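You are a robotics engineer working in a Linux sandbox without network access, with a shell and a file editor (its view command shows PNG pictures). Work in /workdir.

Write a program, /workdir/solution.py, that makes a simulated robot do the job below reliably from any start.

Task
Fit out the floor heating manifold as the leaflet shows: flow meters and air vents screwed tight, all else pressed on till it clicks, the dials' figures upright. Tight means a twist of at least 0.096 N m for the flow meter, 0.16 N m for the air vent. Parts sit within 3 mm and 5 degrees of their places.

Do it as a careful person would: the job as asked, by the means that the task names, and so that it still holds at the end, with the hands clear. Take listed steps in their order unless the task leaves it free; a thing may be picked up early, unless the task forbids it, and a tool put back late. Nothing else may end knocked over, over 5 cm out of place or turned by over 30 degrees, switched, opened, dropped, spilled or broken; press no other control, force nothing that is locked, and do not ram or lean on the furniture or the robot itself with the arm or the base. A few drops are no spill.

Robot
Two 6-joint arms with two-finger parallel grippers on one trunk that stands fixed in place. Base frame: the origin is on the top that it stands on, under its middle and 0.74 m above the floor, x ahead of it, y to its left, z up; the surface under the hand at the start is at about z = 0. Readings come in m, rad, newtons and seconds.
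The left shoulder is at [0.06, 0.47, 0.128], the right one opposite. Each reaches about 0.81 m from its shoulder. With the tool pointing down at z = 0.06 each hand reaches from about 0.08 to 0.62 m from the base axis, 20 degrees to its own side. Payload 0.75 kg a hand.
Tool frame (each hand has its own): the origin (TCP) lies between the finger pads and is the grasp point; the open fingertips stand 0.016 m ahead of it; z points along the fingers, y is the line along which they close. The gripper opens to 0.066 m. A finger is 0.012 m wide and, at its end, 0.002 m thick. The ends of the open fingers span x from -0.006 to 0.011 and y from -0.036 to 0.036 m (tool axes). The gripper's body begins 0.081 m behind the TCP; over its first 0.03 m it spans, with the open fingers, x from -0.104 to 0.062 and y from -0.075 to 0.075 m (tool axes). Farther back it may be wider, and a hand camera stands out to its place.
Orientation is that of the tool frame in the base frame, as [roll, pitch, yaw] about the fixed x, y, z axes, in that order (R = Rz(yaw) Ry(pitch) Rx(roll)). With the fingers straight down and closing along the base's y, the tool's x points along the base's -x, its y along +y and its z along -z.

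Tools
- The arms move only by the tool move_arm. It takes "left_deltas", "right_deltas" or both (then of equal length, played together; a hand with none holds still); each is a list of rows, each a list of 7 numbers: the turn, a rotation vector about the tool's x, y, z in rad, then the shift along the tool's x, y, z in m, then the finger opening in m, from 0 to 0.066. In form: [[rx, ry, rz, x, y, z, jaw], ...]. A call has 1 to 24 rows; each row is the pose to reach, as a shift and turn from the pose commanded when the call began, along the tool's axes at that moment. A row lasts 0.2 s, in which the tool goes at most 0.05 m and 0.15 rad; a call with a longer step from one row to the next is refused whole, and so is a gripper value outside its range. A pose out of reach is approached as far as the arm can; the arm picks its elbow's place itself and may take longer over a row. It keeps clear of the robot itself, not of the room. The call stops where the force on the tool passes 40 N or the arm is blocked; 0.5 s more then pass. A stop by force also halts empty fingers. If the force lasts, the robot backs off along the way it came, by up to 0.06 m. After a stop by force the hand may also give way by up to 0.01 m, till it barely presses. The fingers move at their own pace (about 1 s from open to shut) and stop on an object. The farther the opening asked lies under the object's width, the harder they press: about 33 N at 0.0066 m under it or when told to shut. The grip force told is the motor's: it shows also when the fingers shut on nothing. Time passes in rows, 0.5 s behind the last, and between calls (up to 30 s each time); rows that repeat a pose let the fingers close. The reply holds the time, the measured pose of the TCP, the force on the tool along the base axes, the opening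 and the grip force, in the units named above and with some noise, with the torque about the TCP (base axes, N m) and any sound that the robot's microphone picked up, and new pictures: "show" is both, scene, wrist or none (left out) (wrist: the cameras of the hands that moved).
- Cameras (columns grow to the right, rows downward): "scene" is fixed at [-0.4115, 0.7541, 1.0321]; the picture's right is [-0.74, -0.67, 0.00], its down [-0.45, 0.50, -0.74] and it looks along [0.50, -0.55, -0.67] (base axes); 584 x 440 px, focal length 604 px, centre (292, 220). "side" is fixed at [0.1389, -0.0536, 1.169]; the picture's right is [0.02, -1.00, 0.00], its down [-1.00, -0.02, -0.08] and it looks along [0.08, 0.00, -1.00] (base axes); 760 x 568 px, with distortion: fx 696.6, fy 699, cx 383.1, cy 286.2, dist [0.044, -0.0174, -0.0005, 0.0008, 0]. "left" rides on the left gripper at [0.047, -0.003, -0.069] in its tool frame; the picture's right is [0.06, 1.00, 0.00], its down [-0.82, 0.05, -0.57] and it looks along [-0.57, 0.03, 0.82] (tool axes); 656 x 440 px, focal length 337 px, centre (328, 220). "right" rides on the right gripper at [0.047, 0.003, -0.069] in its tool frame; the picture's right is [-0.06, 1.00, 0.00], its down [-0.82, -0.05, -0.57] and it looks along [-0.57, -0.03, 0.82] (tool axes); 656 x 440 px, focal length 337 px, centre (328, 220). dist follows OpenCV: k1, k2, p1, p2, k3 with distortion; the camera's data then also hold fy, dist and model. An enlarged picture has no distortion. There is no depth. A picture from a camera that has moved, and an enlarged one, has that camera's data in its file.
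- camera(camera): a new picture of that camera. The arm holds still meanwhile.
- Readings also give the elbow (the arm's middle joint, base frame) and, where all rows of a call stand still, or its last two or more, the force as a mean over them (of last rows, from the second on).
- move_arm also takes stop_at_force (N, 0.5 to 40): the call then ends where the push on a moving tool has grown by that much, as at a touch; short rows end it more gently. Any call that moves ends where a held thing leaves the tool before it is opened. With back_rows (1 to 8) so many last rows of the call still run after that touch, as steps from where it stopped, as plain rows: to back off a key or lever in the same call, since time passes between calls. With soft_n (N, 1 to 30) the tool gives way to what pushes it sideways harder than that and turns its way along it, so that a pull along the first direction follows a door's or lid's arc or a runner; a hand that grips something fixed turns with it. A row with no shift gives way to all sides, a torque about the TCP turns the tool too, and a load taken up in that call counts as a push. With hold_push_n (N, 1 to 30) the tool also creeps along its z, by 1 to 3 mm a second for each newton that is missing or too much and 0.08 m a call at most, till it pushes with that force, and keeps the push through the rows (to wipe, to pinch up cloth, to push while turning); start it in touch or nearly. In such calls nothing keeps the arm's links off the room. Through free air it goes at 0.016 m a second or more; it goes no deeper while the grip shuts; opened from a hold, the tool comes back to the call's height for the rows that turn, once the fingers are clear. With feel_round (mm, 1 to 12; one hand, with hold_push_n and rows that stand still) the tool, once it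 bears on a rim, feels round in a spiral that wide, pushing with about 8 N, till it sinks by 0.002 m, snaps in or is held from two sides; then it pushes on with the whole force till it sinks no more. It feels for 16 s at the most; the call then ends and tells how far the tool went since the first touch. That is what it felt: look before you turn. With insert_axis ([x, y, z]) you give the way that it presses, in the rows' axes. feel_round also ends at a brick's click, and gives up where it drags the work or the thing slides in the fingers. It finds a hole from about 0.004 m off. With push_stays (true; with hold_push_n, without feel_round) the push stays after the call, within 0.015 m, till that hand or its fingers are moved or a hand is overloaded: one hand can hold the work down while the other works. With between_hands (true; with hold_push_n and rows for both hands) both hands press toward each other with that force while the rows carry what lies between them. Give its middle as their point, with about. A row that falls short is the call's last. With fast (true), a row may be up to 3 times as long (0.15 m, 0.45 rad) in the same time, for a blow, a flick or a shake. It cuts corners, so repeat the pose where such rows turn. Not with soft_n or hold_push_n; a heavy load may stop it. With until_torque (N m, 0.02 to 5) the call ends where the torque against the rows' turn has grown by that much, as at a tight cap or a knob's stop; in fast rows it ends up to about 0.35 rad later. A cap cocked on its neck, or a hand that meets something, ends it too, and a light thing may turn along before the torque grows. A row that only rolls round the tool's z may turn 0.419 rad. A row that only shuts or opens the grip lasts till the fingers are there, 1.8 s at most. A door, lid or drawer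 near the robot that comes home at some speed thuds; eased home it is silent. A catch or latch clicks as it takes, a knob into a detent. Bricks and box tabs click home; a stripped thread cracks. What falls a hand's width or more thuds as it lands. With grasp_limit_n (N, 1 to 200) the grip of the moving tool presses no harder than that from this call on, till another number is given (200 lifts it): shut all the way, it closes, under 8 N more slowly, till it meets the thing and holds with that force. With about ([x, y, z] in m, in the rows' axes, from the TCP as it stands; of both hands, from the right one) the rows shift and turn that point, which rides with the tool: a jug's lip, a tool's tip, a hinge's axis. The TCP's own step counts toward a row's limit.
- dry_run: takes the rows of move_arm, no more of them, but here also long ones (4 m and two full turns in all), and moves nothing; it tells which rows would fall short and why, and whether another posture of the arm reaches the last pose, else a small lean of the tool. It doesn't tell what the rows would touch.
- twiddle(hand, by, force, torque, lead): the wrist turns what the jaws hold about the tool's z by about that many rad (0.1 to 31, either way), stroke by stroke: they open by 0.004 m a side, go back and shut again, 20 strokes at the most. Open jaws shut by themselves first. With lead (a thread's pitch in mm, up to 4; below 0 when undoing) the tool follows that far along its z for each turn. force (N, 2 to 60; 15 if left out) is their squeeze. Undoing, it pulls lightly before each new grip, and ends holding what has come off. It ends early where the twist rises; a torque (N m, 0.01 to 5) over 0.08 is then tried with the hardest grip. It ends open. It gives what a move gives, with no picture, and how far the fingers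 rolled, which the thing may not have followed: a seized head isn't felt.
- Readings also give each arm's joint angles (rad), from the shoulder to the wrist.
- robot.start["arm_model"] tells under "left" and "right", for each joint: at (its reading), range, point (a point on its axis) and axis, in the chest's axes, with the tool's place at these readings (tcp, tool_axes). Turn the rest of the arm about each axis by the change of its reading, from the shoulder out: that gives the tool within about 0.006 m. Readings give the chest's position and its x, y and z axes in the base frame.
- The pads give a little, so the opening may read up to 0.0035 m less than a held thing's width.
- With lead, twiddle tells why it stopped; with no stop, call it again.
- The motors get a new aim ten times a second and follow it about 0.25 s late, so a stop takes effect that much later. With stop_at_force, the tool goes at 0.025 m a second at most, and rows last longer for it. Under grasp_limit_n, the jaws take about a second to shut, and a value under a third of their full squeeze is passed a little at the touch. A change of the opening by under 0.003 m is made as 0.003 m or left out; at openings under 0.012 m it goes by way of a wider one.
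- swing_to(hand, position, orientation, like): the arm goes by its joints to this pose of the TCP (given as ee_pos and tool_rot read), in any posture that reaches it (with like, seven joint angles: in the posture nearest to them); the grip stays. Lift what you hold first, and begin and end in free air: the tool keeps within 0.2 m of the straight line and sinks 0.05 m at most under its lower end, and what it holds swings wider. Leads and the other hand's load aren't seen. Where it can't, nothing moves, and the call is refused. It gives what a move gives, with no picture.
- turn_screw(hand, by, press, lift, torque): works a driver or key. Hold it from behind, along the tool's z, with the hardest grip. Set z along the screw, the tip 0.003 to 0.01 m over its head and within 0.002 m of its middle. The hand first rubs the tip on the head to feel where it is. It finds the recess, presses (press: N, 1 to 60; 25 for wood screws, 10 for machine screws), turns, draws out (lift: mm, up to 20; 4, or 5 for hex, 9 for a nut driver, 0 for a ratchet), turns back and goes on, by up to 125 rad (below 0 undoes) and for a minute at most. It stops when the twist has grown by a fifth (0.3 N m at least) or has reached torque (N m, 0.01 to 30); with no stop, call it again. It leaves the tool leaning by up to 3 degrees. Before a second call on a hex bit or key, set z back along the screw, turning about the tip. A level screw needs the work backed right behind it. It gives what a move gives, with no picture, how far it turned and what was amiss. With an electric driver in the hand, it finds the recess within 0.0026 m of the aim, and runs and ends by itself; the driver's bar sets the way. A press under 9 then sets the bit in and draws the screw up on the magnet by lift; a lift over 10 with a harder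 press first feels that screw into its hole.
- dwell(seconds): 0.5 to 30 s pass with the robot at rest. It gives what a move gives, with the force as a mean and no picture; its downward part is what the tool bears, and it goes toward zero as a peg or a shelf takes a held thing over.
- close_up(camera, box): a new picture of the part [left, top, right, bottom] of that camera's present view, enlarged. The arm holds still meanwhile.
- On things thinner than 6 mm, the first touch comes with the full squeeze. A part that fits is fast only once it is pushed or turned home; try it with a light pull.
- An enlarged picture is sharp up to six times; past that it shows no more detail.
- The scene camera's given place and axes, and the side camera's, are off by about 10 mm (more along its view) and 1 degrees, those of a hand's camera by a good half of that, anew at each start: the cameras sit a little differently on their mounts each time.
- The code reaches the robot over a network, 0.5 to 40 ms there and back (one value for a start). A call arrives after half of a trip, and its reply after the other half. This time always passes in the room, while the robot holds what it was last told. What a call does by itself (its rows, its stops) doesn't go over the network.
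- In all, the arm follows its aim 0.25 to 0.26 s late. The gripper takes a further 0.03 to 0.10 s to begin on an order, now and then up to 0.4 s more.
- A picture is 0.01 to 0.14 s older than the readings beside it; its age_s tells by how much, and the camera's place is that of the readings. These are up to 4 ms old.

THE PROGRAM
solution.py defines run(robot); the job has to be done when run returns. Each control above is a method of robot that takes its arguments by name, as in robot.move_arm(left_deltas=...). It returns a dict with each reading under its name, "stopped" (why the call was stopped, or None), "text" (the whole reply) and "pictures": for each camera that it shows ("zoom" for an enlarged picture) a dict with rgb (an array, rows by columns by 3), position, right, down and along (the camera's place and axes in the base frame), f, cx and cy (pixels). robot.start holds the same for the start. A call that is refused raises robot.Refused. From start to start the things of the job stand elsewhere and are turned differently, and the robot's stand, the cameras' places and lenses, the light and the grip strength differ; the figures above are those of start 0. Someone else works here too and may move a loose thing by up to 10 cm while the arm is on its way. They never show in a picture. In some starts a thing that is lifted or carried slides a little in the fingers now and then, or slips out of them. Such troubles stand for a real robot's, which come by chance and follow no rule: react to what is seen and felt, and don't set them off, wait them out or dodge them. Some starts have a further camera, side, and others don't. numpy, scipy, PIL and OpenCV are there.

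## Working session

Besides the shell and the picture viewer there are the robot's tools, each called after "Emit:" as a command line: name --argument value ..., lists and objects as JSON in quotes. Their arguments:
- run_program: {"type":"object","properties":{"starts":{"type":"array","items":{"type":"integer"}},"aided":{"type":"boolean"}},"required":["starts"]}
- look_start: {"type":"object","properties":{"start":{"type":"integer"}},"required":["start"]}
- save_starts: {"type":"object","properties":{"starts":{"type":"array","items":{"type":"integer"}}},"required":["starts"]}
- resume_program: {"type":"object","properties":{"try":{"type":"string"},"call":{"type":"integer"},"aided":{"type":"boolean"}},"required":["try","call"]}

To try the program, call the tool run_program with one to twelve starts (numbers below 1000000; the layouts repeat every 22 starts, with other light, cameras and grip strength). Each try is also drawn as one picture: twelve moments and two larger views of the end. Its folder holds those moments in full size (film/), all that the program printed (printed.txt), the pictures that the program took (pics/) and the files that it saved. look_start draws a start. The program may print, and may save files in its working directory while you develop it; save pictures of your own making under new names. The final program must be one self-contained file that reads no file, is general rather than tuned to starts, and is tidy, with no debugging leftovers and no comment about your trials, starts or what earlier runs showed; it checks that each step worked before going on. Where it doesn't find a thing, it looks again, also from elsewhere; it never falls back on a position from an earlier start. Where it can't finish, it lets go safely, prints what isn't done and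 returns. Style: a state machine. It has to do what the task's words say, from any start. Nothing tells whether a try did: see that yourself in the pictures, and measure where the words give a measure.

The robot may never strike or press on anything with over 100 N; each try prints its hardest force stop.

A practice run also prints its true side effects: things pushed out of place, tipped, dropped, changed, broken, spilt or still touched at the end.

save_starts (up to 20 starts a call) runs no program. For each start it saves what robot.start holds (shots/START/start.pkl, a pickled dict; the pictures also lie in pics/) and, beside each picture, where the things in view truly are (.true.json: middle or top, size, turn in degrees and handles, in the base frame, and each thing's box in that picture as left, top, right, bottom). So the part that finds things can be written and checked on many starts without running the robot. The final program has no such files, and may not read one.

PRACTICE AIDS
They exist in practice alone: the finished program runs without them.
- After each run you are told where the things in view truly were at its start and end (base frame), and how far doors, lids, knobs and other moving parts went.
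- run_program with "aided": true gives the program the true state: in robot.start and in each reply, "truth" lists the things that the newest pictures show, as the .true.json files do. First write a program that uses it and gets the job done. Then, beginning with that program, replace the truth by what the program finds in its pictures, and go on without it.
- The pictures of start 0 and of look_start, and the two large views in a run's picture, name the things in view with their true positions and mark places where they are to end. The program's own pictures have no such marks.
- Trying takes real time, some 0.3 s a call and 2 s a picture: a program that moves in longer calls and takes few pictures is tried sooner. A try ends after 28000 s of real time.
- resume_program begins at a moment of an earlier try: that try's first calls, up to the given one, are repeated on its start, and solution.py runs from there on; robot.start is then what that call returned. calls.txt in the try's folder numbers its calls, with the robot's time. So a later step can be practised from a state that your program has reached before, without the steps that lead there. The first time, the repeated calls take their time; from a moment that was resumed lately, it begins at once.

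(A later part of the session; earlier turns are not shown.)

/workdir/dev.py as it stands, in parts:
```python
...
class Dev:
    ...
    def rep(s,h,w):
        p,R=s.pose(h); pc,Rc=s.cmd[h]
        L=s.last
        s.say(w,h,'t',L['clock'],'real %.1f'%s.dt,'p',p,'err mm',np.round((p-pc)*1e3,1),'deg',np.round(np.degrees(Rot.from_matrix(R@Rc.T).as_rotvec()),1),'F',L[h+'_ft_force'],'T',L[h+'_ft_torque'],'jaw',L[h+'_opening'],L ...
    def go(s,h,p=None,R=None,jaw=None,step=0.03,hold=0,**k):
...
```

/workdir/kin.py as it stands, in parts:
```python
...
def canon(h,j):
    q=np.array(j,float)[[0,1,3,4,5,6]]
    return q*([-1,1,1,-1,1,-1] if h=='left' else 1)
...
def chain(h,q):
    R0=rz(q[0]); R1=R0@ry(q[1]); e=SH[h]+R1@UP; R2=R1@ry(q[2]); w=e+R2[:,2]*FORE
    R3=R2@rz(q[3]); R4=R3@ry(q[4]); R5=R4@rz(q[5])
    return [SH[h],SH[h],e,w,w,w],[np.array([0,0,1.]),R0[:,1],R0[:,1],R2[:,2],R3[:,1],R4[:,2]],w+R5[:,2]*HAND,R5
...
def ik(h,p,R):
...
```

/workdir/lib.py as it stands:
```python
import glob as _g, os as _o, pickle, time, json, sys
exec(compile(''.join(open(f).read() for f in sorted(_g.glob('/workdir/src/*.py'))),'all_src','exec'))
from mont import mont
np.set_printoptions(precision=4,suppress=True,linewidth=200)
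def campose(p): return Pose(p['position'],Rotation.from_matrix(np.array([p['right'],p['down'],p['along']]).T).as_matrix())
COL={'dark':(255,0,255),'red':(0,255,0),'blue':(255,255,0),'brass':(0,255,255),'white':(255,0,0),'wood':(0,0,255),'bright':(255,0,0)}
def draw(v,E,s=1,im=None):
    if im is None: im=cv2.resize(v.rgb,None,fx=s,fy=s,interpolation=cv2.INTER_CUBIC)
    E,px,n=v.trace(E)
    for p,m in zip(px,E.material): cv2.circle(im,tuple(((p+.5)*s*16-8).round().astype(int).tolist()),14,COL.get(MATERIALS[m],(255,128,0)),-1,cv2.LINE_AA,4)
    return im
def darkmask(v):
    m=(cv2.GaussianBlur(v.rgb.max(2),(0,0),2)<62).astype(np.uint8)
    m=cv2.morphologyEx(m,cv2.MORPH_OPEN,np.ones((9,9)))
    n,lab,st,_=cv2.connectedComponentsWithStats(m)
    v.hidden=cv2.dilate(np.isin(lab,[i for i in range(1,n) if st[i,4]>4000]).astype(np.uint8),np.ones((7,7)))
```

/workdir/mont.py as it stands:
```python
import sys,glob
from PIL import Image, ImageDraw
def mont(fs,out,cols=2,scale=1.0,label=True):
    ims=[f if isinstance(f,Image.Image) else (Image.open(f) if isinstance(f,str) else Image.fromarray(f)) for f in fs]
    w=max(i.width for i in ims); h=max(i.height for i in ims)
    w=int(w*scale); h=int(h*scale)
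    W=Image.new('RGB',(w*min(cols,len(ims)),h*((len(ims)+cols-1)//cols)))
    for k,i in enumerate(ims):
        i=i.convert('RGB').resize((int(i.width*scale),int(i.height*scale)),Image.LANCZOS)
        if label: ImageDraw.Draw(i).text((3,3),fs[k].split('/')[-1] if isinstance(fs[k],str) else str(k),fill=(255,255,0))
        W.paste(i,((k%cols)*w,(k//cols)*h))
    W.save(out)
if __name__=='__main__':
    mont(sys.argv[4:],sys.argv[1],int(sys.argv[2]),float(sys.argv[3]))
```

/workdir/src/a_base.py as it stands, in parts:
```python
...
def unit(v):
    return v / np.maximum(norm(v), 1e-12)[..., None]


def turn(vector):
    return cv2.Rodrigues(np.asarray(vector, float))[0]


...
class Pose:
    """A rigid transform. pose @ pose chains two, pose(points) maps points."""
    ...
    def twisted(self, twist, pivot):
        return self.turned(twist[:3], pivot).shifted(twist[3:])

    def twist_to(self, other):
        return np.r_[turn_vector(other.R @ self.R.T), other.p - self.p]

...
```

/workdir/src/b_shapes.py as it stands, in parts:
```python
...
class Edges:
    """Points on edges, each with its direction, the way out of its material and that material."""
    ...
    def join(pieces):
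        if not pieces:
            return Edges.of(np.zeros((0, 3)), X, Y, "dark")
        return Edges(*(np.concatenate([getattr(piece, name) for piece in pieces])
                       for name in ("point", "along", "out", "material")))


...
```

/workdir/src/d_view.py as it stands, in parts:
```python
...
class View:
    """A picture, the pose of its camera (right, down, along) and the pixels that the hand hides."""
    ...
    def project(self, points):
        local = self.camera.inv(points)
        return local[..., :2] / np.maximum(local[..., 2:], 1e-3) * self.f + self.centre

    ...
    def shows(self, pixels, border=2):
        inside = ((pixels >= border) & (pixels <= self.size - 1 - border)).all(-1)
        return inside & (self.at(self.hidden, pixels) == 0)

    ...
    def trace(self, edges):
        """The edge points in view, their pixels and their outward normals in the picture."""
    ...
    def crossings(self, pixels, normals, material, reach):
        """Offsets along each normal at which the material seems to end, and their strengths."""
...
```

```bash
cd /workdir; cat > t8.py <<'EOF'
from lib import *
import kin
import matplotlib
EOF
cat > t8.py <<'EOF'
from lib import *
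import kin
def grav(h,q):
    P,A,p,R=kin.chain(h,q); z=np.array([0,0,-1.])
    lev=lambda j,c: A[j]@np.cross(c-P[j],z)
    t=P[3]+R[:,2]*0.1
    return np.array([[0,0,0],[lev(1,P[2]),lev(1,P[3]),lev(1,t)],[0,lev(2,P[3]),lev(2,t)],[0,0,lev(3,t)],[0,0,lev(4,t)],[0,0,0]])
for s in range(1,7):
    st,log=pickle.load(open(f'runs/006_start{s}/log.pkl','rb'))
    for h in('left','right'):
        D=[]
        for n,t,k,r in log:
            if n=='swing_to' and k['hand']==h:
                qc=kin.ik(h,np.array(k['position']),Rotation.from_euler('xyz',k['orientation']).as_matrix())
                q=kin.canon(h,r[h+'_joint angles']); P,A,p,R=kin.chain(h,q)
                tau=np.array([A[j]@(np.cross(p-P[j],r[h+'_ft_force'])+r[h+'_ft_torque']) for j in range(6)])
                D.append((qc-q,tau,grav(h,q)))
        e=np.array([d[0] for d in D]); tau=np.array([d[1] for d in D]); G=np.array([d[2] for d in D])
        o=[]
        for j in range(6):
            A=np.c_[tau[:,j],G[:,j]]; c=np.linalg.lstsq(A,e[:,j],rcond=None)[0]
            o.append('kp %5.1f fr %.2f/%.2f g %5.1f r %.1f'%(-1/c[0],np.percentile(abs(tau[:,j]),70),abs(tau[:,j]).max(),np.mean(A[:,1:]@c[1:])*1e3,np.std(e[:,j]-A@c)*1e3))
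        print(s,h[0],' | '.join(o))
        if s==1 and h=='left': print(np.c_[e*1e3,tau].round(2)[:14])
EOF
python3 t8.py
```

```text
1 l kp 1371.0 fr 0.31/1.15 g   0.0 r 2.7 | kp 428.1 fr 0.57/1.19 g -11.3 r 10.3 | kp 191.0 fr 1.67/2.22 g  -8.3 r 3.3 | kp  69.2 fr 0.19/0.39 g  -1.2 r 3.2 | kp -1211.4 fr 1.24/1.92 g  -0.8 r 4.0 | kp   9.3 fr 0.03/0.06 g   0.0 r 3.7
[[  3.05  -2.16  -0.26  -9.27  -2.1    7.45   0.15  -0.44  -0.6   -0.17   0.03  -0.03]
 [ -6.45 -13.17  -1.38   2.33   0.35  -4.62   0.3   -0.05  -1.11  -0.13  -0.84   0.03]
 [ -0.41  -2.44 -14.22   3.62  -7.86   5.4    0.24   0.32   1.18  -0.05   0.7   -0.  ]
 [ -1.7   -3.55 -19.66  -4.3    5.75   0.41   0.4    0.83   2.     0.31   1.46  -0.  ]
 [ -0.02 -33.83  -2.74   7.19  -5.28  -4.3   -1.15   0.43  -1.74   0.08  -1.49   0.01]
 [  1.51 -29.75 -14.91  -5.79   2.97  -5.75   0.38   0.68  -0.34   0.2   -0.6    0.02]
 [  0.26  -1.72 -20.03  -8.97   7.86   7.51  -0.31   0.31   1.66   0.39   1.24  -0.04]
 [ -3.31 -28.95  -0.29   3.92  -1.9   -6.69   0.49   0.24  -1.45  -0.06  -1.1   -0.  ]
 [  2.85 -13.63  -2.01  -0.7   -2.29   2.86  -0.    -0.16  -1.32  -0.17  -0.63  -0.03]
 [ -0.36  -2.09 -18.55  -9.2    3.81  -0.71  -0.25   0.23   1.37   0.21   0.76   0.01]
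 [  2.09 -19.78  -4.04   1.62   4.45   6.54  -0.28  -0.26  -1.41  -0.25  -0.74  -0.02]
 [  2.01  -2.59 -23.65  -3.43   1.84  -2.72  -0.3    1.19   2.22   0.02   1.73  -0.01]
 [ -2.83  -5.91 -14.01   5.64   4.19  -5.21   0.01   1.15   2.19  -0.03   1.92   0.02]
 [ -1.54 -30.31   2.14   6.08  -4.73  -3.17  -0.35   0.03  -1.71  -0.05  -1.24   0.04]]
1 r kp 843.2 fr 0.36/1.00 g   0.0 r 2.3 | kp -95.6 fr 0.40/0.93 g -16.2 r 11.1 | kp 142.2 fr 1.68/2.04 g  -8.0 r 4.0 | kp  75.4 fr 0.12/0.31 g  -1.4 r 2.7 | kp -294.3 fr 1.23/1.62 g  -0.0 r 5.1 | kp  15.0 fr 0.03/0.04 g   0.0 r 4.9
2 l kp 520.8 fr 0.23/0.82 g   0.0 r 2.6 | kp -58.4 fr 0.48/1.07 g -17.7 r 6.1 | kp 208.2 fr 1.68/2.10 g  -8.5 r 3.5 | kp 973.5 fr 0.14/0.44 g  -1.2 r 4.1 | kp 5166.8 fr 1.18/1.71 g   0.6 r 6.0 | kp  61.1 fr 0.02/0.05 g   0.0 r 5.1
2 r kp 1141.4 fr 0.37/0.99 g   0.0 r 2.3 | kp -667.9 fr 0.67/1.30 g -16.5 r 10.6 | kp 192.8 fr 1.81/2.13 g  -8.2 r 4.3 | kp  91.8 fr 0.12/0.37 g   1.7 r 3.1 | kp 2687.9 fr 1.24/1.86 g   0.1 r 4.3 | kp  37.1 fr 0.03/0.06 g   0.0 r 4.3
3 l kp -4193.2 fr 0.51/0.95 g   0.0 r 1.5 | kp -70.8 fr 0.53/0.81 g -18.9 r 8.6 | kp 163.5 fr 1.76/2.06 g  -8.2 r 3.3 | kp  95.6 fr 0.09/0.24 g  -0.3 r 3.4 | kp -934.6 fr 1.18/1.58 g   0.7 r 4.4 | kp 101.4 fr 0.03/0.05 g   0.0 r 4.1
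3 r kp -960.1 fr 0.21/0.50 g   0.0 r 3.0 | kp -228.3 fr 0.42/0.96 g -12.4 r 9.1 | kp 157.4 fr 1.52/1.95 g  -7.0 r 3.1 | kp 2383.8 fr 0.16/0.35 g   1.0 r 3.9 | kp -375.2 fr 0.95/1.34 g   0.2 r 3.2 | kp  41.1 fr 0.03/0.06 g   0.0 r 4.6
4 l kp 1921.2 fr 0.40/0.83 g   0.0 r 2.8 | kp -2041.0 fr 0.40/1.49 g -11.3 r 6.9 | kp 191.6 fr 1.51/2.45 g  -7.8 r 2.8 | kp 325.4 fr 0.17/0.25 g  -0.7 r 4.6 | kp 2244.2 fr 1.09/1.55 g  -0.8 r 4.3 | kp  20.1 fr 0.03/0.06 g   0.0 r 3.9
4 r kp -438.5 fr 0.35/1.08 g   0.0 r 2.2 | kp -301.4 fr 0.36/1.36 g -17.9 r 9.1 | kp 182.4 fr 1.66/2.23 g  -7.4 r 2.9 | kp -1023.2 fr 0.10/0.24 g  -1.3 r 3.8 | kp -725.0 fr 1.07/1.77 g  -0.6 r 3.4 | kp  16.8 fr 0.03/0.05 g   0.0 r 5.6
5 l kp 355.7 fr 0.34/0.74 g   0.0 r 2.6 | kp -101.2 fr 0.46/1.33 g -19.7 r 9.9 | kp 199.4 fr 1.43/2.12 g  -8.7 r 3.0 | kp 355.2 fr 0.12/0.27 g   0.6 r 2.7 | kp -928.6 fr 1.07/1.54 g  -0.7 r 3.1 | kp  16.7 fr 0.02/0.05 g   0.0 r 3.3
5 r kp -99773.6 fr 0.29/0.80 g   0.0 r 2.7 | kp 1084.6 fr 0.47/1.04 g -14.0 r 8.9 | kp 168.7 fr 1.77/2.13 g  -8.6 r 2.7 | kp 563.0 fr 0.13/0.26 g   0.8 r 2.3 | kp -534.7 fr 1.06/1.44 g  -0.7 r 3.8 | kp  31.4 fr 0.02/0.04 g   0.0 r 4.8
6 l kp -384.1 fr 0.35/0.54 g   0.0 r 2.9 | kp -137.9 fr 0.49/0.87 g -15.8 r 8.9 | kp 149.3 fr 1.58/1.95 g  -8.2 r 4.1 | kp 435.1 fr 0.15/0.31 g  -0.4 r 3.6 | kp -244.6 fr 0.90/1.60 g   1.3 r 4.0 | kp  22.7 fr 0.03/0.06 g   0.0 r 4.7
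6 r kp 7068.4 fr 0.37/0.64 g   0.0 r 2.1 | kp -44.4 fr 0.42/1.42 g -19.9 r 8.1 | kp 169.1 fr 1.77/2.20 g  -9.1 r 4.0 | kp -134.6 fr 0.08/0.23 g   0.9 r 2.8 | kp -459.4 fr 1.13/1.58 g  -0.0 r 4.6 | kp  17.8 fr 0.03/0.06 g   0.0 r 6.2
```

```bash
cd /workdir; cat > t9.py <<'EOF'
# finger geometry: joint fit of finger lines and per-arm camera mounts
from lib import *
import kin,t7
from scipy.optimize import least_squares
recs=pickle.load(open('cal.pkl','rb'))
mounts={}
txt='''1 l 0 -0.3 0 -1 -1.1 -4.2;1 r -0.6 0.1 0.1 1.8 1.8 3.8;2 l -0.1 -0.3 0 0.9 3.8 -3.5;2 r 0.3 -0.4 0 -2.3 2.3 -8.4;3 l 0.2 0.1 -0.1 1.5 -3.3 -0.6;3 r -0.4 -0.2 0 0.6 -3.6 -2.3;4 l 0 0.2 0 8.8 0.8 -8.8;4 r 0.2 0.4 0.1 4 4 1.4;5 l 0.6 -0.1 0 2 0.3 -2.6;5 r 0.1 -0.1 -0.1 2.1 -3.6 4.6;6 l 0 0.5 0.1 8.3 -0.1 -2.1;6 r -0.4 0.2 0 4 2 1.8'''
for l in txt.split(';'):
    a=l.split(); h={'l':'left','r':'right'}[a[1]]; x=np.array(a[2:],float)
    mounts[int(a[0]),h]=Pose(x[3:]*MM,turn(x[:3]*DEG))@getattr(t7,'M'+h)
g0=np.array([-3,8,0,2, -15,20,4,19.])
def fingers(g,w):
    x0,x1,a,b,x2,x3,c,d=g; P=[]
    for s in(-1,1):
        V=lambda x,y,z: np.array([x,s*(y+w*500),z])*MM
        for p,q,out,n in((V(x1,b,16),V(x3,d,-30),s*Y+X,24),(V(x0,a,16),V(x1,a,16),Z-s*Y,8),(V(x0,a,16),V(x2,c,-30),-s*Y-X,24)):
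            P.append(Edges.of(p+(np.arange(n)[:,None]+.7)/(n+.4)*(q-p),unit(q-p),out,'bright'))
    E=Edges.join(P); E.out=-E.out; return E
keys=list(mounts); g=g0.copy(); cam=dict(mounts); V=[]
for q in recs[::2]:
    V.append((View(q['p'],None),(q['s'],q['h']),q['L'][q['h']+'_opening']))
del recs
for reach in (25,15,8,4,3,3):
    n=8+6*12; H=np.zeros((n,n)); b=np.zeros(n); rs=[]
    for v,k,w in V:
        v.camera=cam[k]; E=fingers(g,w); ok=v.shows(v.project(E.point)); e,px,nr=v.trace(E); off,s=v.crossings(px,nr,e.material,reach)
        wt=s**4*np.exp(-.5*(off/(reach*.5))**2); wt/=wt.sum(1,keepdims=True)+.1; W=wt.sum(1); r=(wt*off).sum(1)/np.maximum(W,1e-9)
        J=np.zeros((len(e),n))
        for j in range(8): J[:,j]=((v.project(fingers(g+.01*np.eye(8)[j],w).point[ok])-px)*nr).sum(1)/.01
        i=8+6*keys.index(k)
        for j in range(6):
            v.camera=cam[k].twisted(np.eye(6)[j]*1e-5,cam[k].p); J[:,i+j]=((v.project(e.point)-px)*nr).sum(1)/1e-5
        H+=(J.T*W)@J*.2; b+=(J.T*W)@r*.2; rs+=list(r[W>.5])
    for i,k in enumerate(keys):
        pr=1/np.r_[[.15*DEG]*3,[1*MM]*3]**2; sl=slice(8+6*i,14+6*i); H[sl,sl]+=np.diag(pr); b[sl]+=pr*cam[k].twist_to(mounts[k])
    H[:8,:8]+=np.eye(8)*.1
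    d=np.linalg.solve(H,b); g+=d[:8]
    for i,k in enumerate(keys): cam[k]=cam[k].twisted(d[8+6*i:14+6*i],cam[k].p)
    print(reach,g,np.std(rs),len(rs))
for k in keys: t=mounts[k].twist_to(cam[k]); print(k,(t[:3]/DEG).round(2),(t[3:]/MM).round(1))
ims=[]
for v,k,w in V[1::13][:6]:
    v.camera=cam[k]; ims.append(draw(v,fingers(g,w)))
mont(ims,'v/a.png',3)
pickle.dump({k:(c.p,c.R) for k,c in cam.items()},open('mounts.pkl','wb'))
EOF
python3 t9.py | tail -18
```

```text
25 [  1.6076  10.1084  -1.8258   1.9982 -17.8726  20.1424   4.5527  21.5798] 4.341577918581717 13173
15 [  1.3608   9.9102  -1.632    2.1632 -18.8254  19.8011   4.6089  21.2132] 2.5805386745467427 12955
8 [  0.4785   9.7798  -1.1698   1.1946 -17.6559  19.3352   4.1852  20.8775] 1.457308868955327 12691
4 [ -0.047    9.6964  -0.8588   0.4266 -16.5027  19.0721   3.7573  20.5559] 0.9405397642415348 12355
3 [ -0.3883   9.5827  -0.6895   0.1588 -15.9173  18.9444   3.5442  20.3558] 0.7927420874939843 12256
3 [ -0.5437   9.5268  -0.6165   0.0656 -15.7259  18.8979   3.476   20.2496] 0.7706403573518172 12255
(1, 'left') [-0.01  0.01  0.12] [-0.   0.5  1.9]
(1, 'right') [-0.15  0.1   0.03] [ 0.2 -0.1  0.9]
(2, 'left') [-0.05 -0.02  0.16] [-0.7  0.   3.6]
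(2, 'right') [-0.03 -0.03 -0.11] [ 0.1 -0.2  2.3]
(3, 'left') [ 0.1  -0.04 -0.14] [0.  0.3 0.5]
(3, 'right') [-0.03  0.08  0.36] [-0.1  0.4  1.2]
(4, 'left') [-0.01  0.    0.  ] [0.1 0.3 0.7]
(4, 'right') [-0.26 -0.02  0.25] [ 1.2 -1.1  1.3]
(5, 'left') [-0.06  0.02 -0.  ] [-0.   0.1  1.3]
(5, 'right') [ 0.13  0.09 -0.21] [ 0.2 -0.  -0.2]
(6, 'left') [ 0.15  0.02 -0.41] [-0.5 -0.5  1.5]
(6, 'right') [-0.16  0.08  0.52] [-0.4  0.   1.6]
```

View /workdir/v/a.png

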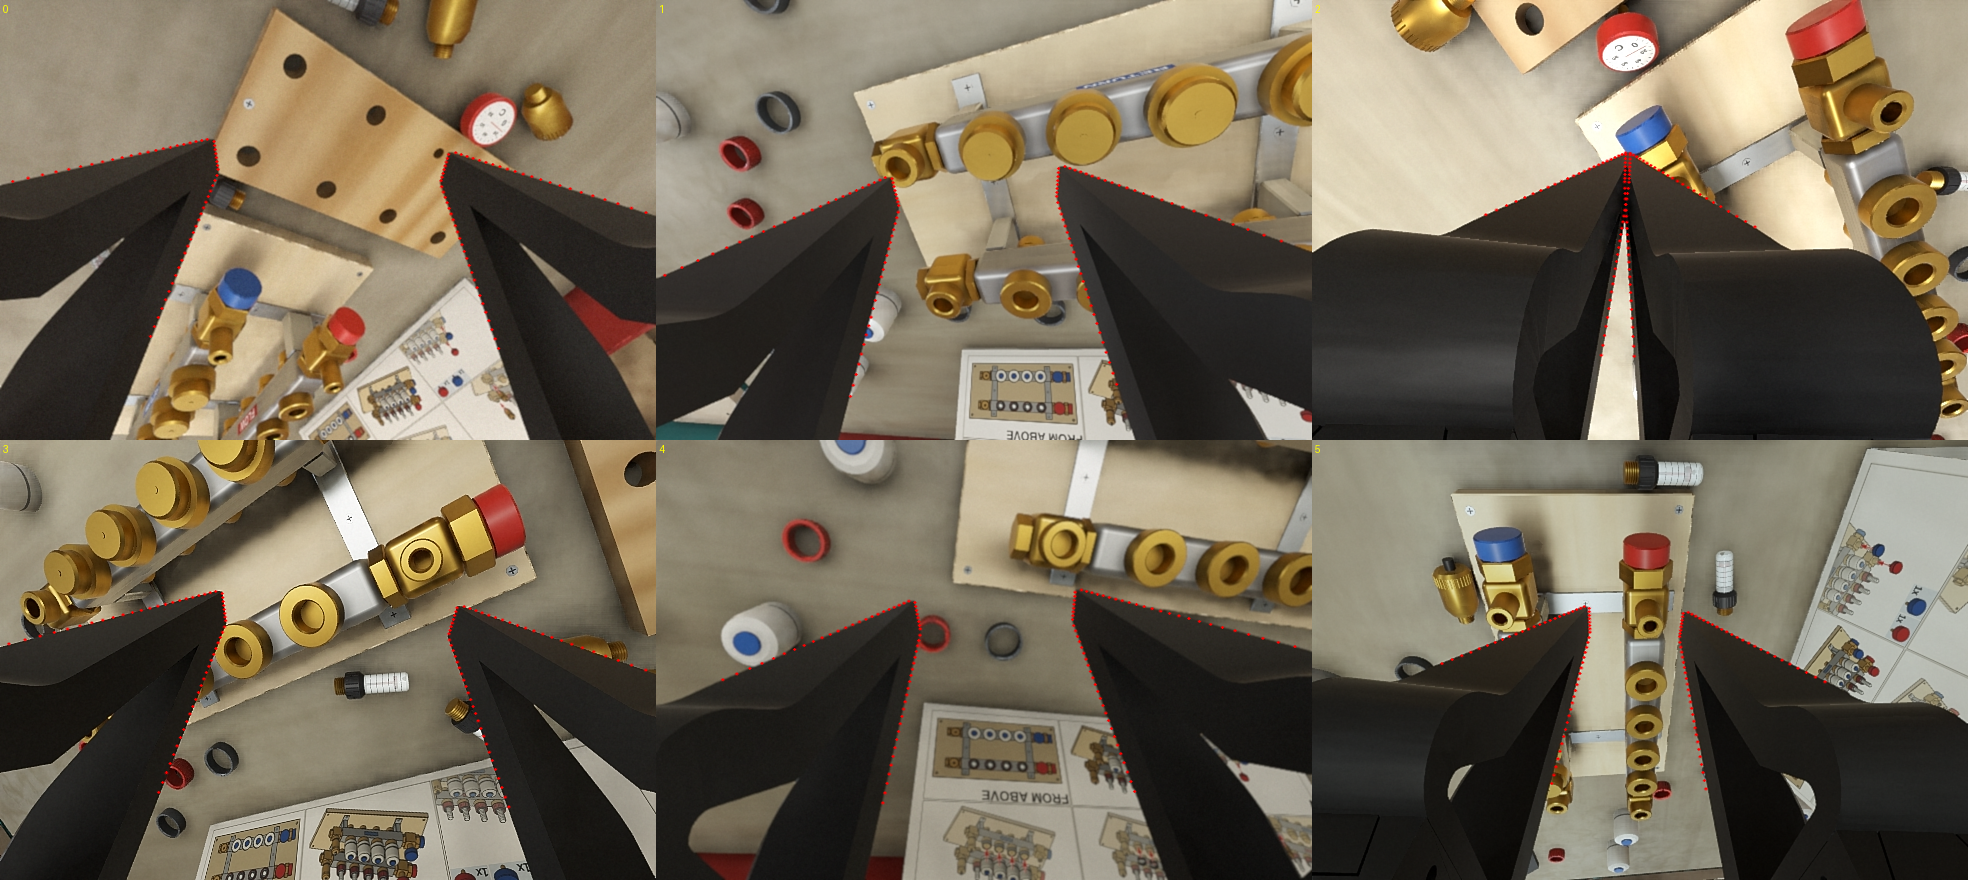

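```bash
cd /workdir && ls && ls src && wc -l src/* && cat src/a_base.py src/b_shapes.py
```

```text
__pycache__
ba0.py
cal.pkl
cal2.pkl
cam.py
dev.py
g.json
geo0.py
kin.py
lib.py
mont.py
mounts.pkl
pics
runs
shots
solution.py
src
start0
t1.py
t2.py
t3.py
t4.py
t5.py
t6.py
t7.py
t8.py
t9.py
v
a_base.py
b_shapes.py
c_bench.py
d_view.py
   88 src/a_base.py
  180 src/b_shapes.py
   76 src/c_bench.py
  160 src/d_view.py
  504 total
import enum
from dataclasses import dataclass, field

import cv2
import numpy as np
from scipy.spatial.transform import Rotation

cv2.setNumThreads(1)

MM = 0.001
DEG = np.pi / 180
X, Y, Z = np.eye(3)


# ---------------------------------------------------------------- geometry

def norm(v):
    return np.linalg.norm(v, axis=-1)


def unit(v):
    return v / np.maximum(norm(v), 1e-12)[..., None]


def turn(vector):
    return cv2.Rodrigues(np.asarray(vector, float))[0]


def turn_vector(matrix):
    return Rotation.from_matrix(matrix).as_rotvec()


def angle_between(a, b):
    return np.arccos(np.clip(unit(a) @ unit(b), -1, 1))


def turn_onto(a, b):
    """The shortest turn that takes direction a to direction b."""
    axis = np.cross(a, b)
    if norm(axis) < 1e-9:
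        axis = np.cross(a, X if abs(a[0]) < 0.9 else Y)
    return turn(unit(axis) * angle_between(a, b))


def heading(angle):
    return np.array([np.cos(angle), np.sin(angle), 0.0])


def wrap(angle):
    return (angle + np.pi) % (2 * np.pi) - np.pi


class Pose:
    """A rigid transform. pose @ pose chains two, pose(points) maps points."""

    def __init__(self, p=(0, 0, 0), R=None):
        self.p = np.array(p, float)
        self.R = np.eye(3) if R is None else R

    def __matmul__(self, other):
        return Pose(self(other.p), self.R @ other.R)

    def __call__(self, points):
        return np.asarray(points) @ self.R.T + self.p

    @property
    def inv(self):
        return Pose(-self.p @ self.R, self.R.T)

    @property
    def axis(self):
        return self.R[:, 2]

    def shifted(self, shift):
        return Pose(self.p + shift, self.R)

    def turned(self, vector, pivot):
        R = turn(vector)
        return Pose(pivot + R @ (self.p - pivot), R @ self.R)

    def twisted(self, twist, pivot):
        return self.turned(twist[:3], pivot).shifted(twist[3:])

    def twist_to(self, other):
        return np.r_[turn_vector(other.R @ self.R.T), other.p - self.p]

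    def toward(self, other, share):
        return self.twisted(self.twist_to(other) * share, self.p)


# ---------------------------------------------------------------- shapes and their edges

# For each material, a mix of red, green and blue that rises where the material ends.
# An edge between two materials is read in the mix of the one listed first.
MIXES = {
    "dark": (1.0, 0.0, -0.6),
    "red": (-0.2, 1.0, 0.0),
    "blue": (1.0, 0.0, -0.3),
    "brass": (-0.22, 0.0, 1.0),
    "white": (0.5, 0.0, -1.0),
    "wood": (-0.8, 0.0, 0.8),
    "bright": (-0.5, -0.5, 0.0),
}
MATERIALS = list(MIXES)
MIX = np.array(list(MIXES.values()), np.float32)


@dataclass
class Edges:
    """Points on edges, each with its direction, the way out of its material and that material."""
    point: np.ndarray
    along: np.ndarray
    out: np.ndarray
    material: np.ndarray

    def __len__(self):
        return len(self.point)

    def __getitem__(self, keep):
        return Edges(self.point[keep], self.along[keep], self.out[keep], self.material[keep])

    def placed(self, pose):
        return Edges(pose(self.point), self.along @ pose.R.T, self.out @ pose.R.T, self.material)

    @staticmethod
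    def of(point, along, out, material):
        point, along, out = np.broadcast_arrays(point, along, out)
        return Edges(point, along, out, np.full(len(point), MATERIALS.index(material)))

    @staticmethod
    def join(pieces):
        if not pieces:
            return Edges.of(np.zeros((0, 3)), X, Y, "dark")
        return Edges(*(np.concatenate([getattr(piece, name) for piece in pieces])
                       for name in ("point", "along", "out", "material")))


class Lathe:
    """A turned shape round the z axis.

    The profile runs up the outside and down the inside. Each of its rows is
    radius and height in mm, and the material from there to the next row. A fourth
    entry names the mix in which to read an outline at that row, if not its material's.
    """

    def __init__(self, *profile, step=1.5 * MM):
        self.r, self.z = np.array([row[:2] for row in profile], float).T * MM
        self.skin = [row[2] for row in profile[:-1]]
        self.outline = [row[3] if len(row) > 3 else None for row in profile]
        self.run = unit(np.c_[np.diff(self.r), np.diff(self.z)])
        self.normal = np.c_[self.run[:, 1], -self.run[:, 0]]
        self.radius, self.bottom, self.top = self.r.max(), self.z.min(), self.z.max()
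        self.step = step
        self.closed = profile[0][:2] == profile[-1][:2]

    def covers(self, points, eye):
        """Whether the shape lies between each point and the eye."""
        ray = unit(eye - points)[:, None, :]
        start = points[:, None, :]
        r0, z0, dr, dz = self.r[:-1], self.z[:-1], np.diff(self.r), np.diff(self.z) + 1e-6
        slope = dr / dz
        level, rise = r0 + slope * (start[..., 2] - z0), slope * ray[..., 2]
        a = (ray[..., :2] ** 2).sum(-1) - rise ** 2 + 1e-12
        b = (ray[..., :2] * start[..., :2]).sum(-1) - level * rise
        square = b * b - a * ((start[..., :2] ** 2).sum(-1) - level ** 2)
        root = np.sqrt(np.maximum(square, 0))
        hit = np.zeros(a.shape, bool)
        for reach in ((root - b) / a, (-root - b) / a):
            share = (start[..., 2] + reach * ray[..., 2] - z0) / dz
            hit |= (square > 0) & (reach > 0.6 * MM) & (share >= 0) & (share <= 1)
        return hit.any(1)

    def rim(self, before, after, eye, step):
        """The edge between two bands of the profile, where it is an outline or a change of material."""
        r, z = self.r[after], self.z[after]
        angles = np.linspace(0, 2 * np.pi, max(10, int(2 * np.pi * r / step)), endpoint=False)
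        radial = np.c_[np.cos(angles), np.sin(angles), 0 * angles]
        point, along = r * radial + z * Z, np.cross(Z, radial)
        bands = (before, after)
        normals = [self.normal[k, 0] * radial + self.normal[k, 1] * Z for k in bands]
        facing = [((eye - point) * n).sum(1) > 0 for n in normals]
        skins = [self.skin[k] for k in bands]
        found = []
        if self.normal[before] @ self.run[after] < 0:
            for k in (0, 1):
                if skins[k]:
                    outline = Edges.of(point, along, normals[0] + normals[1], self.outline[after] or skins[k])
                    found.append(outline[facing[k] & ~facing[1 - k]])
        if skins[0] != skins[1]:
            k = min((0, 1), key=lambda i: MATERIALS.index(skins[i]) if skins[i] else len(MATERIALS))
            out = (self.run[bands[k], 0] * radial + self.run[bands[k], 1] * Z) * (1 - 2 * k)
            found.append(Edges.of(point, along, out, skins[k])[facing[0] & facing[1]])
        return found

    def flanks(self, band, eye, step):
        """The two lines along which the eye's rays graze a band of the profile."""
        nr, nz = self.normal[band]
        length = np.hypot(np.diff(self.r)[band], np.diff(self.z)[band])
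        if nr < 0.05 or length < 1.5 * MM or not self.skin[band]:
            return []
        cosine = (nr * self.r[band] + nz * (self.z[band] - eye[2])) / (nr * norm(eye[:2]) + 1e-9)
        if abs(cosine) >= 1:
            return []
        count = int(np.ceil(length / step))
        distance = ((np.arange(count) + 0.5) / count * length)[:, None]
        found = []
        for side in (-1, 1):
            radial = heading(np.arctan2(eye[1], eye[0]) + side * np.arccos(cosine))
            along = self.run[band, 0] * radial + self.run[band, 1] * Z
            start = self.r[band] * radial + self.z[band] * Z
            found.append(Edges.of(start + distance * along, along, nr * radial + nz * Z, self.skin[band]))
        return found

    def edges(self, pose, eye, step=None):
        """The edges that an eye sees of the shape at this pose."""
        eye, step = pose.inv(eye), step or self.step
        found = []
        for band in range(len(self.skin)):
            if band or self.closed:
                found += self.rim(band - 1, band, eye, step)
            found += self.flanks(band, eye, step)
        found = Edges.join(found)
        lifted = found.point + 0.1 * MM * unit(found.out)
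        return found[~self.covers(lifted, eye)].placed(pose)


class Solids:
    """Upright boxes and upright cylinders, to test lines of sight and clearances against."""

    def __init__(self, boxes, posts):
        boxes = np.array(boxes, float).reshape(-1, 3, 2)
        self.low, self.high = boxes.min(2), boxes.max(2)
        self.posts = np.array(posts, float).reshape(-1, 5)  # x, y, radius, bottom, top

    def covers(self, points, eye):
        ray = unit(eye - points)[:, None, :] + 1e-9
        start = points[:, None, :] + 1.5 * MM * ray
        length = norm(eye - points)[:, None]
        near, far = (self.low - start) / ray, (self.high - start) / ray
        enter, leave = np.minimum(near, far).max(2), np.maximum(near, far).min(2)
        boxed = (leave > np.maximum(enter, 0)) & (enter < length)
        offset = start[..., :2] - self.posts[:, :2]
        a, b = (ray[..., :2] ** 2).sum(2), (ray[..., :2] * offset).sum(2)
        square = b * b - a * ((offset ** 2).sum(2) - (self.posts[:, 2] - 0.4 * MM) ** 2)
        root = np.sqrt(np.maximum(square, 0))
        near, far = ((self.posts[:, k] - start[..., 2]) / ray[..., 2] for k in (3, 4))
        enter = np.maximum((-root - b) / a, np.minimum(near, far))
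        leave = np.minimum((root - b) / a, np.maximum(near, far))
        return boxed.any(1) | ((square > 0) & (leave > np.maximum(enter, 0)) & (enter < length)).any(1)

    def distance(self, points):
        points = points[:, None, :]
        gap = np.maximum(self.low - points, points - self.high)
        to_boxes = norm(np.maximum(gap, 0)) + np.minimum(gap.max(2), 0)
        radial = norm(points[..., :2] - self.posts[:, :2]) - self.posts[:, 2]
        axial = np.maximum(self.posts[:, 3] - points[..., 2], points[..., 2] - self.posts[:, 4])
        to_posts = np.hypot(np.maximum(radial, 0), np.maximum(axial, 0)) + np.minimum(np.maximum(radial, axial), 0)
        return np.concatenate([to_boxes, to_posts], 1).min(1, initial=1.0)


def rectangle_edges(centre, u, v, material, step):
    """The border of the rectangle with this centre and these half sides."""
    pieces = []
    for along, out in ((u, v), (u, -v), (v, u), (v, -u)):
        count = max(2, int(2 * norm(along) / step))
        share = (np.arange(count)[:, None] + 0.5) / count * 2 - 1
        pieces.append(Edges.of(centre + out + share * along, unit(along), unit(out), material))
    return Edges.join(pieces)
```

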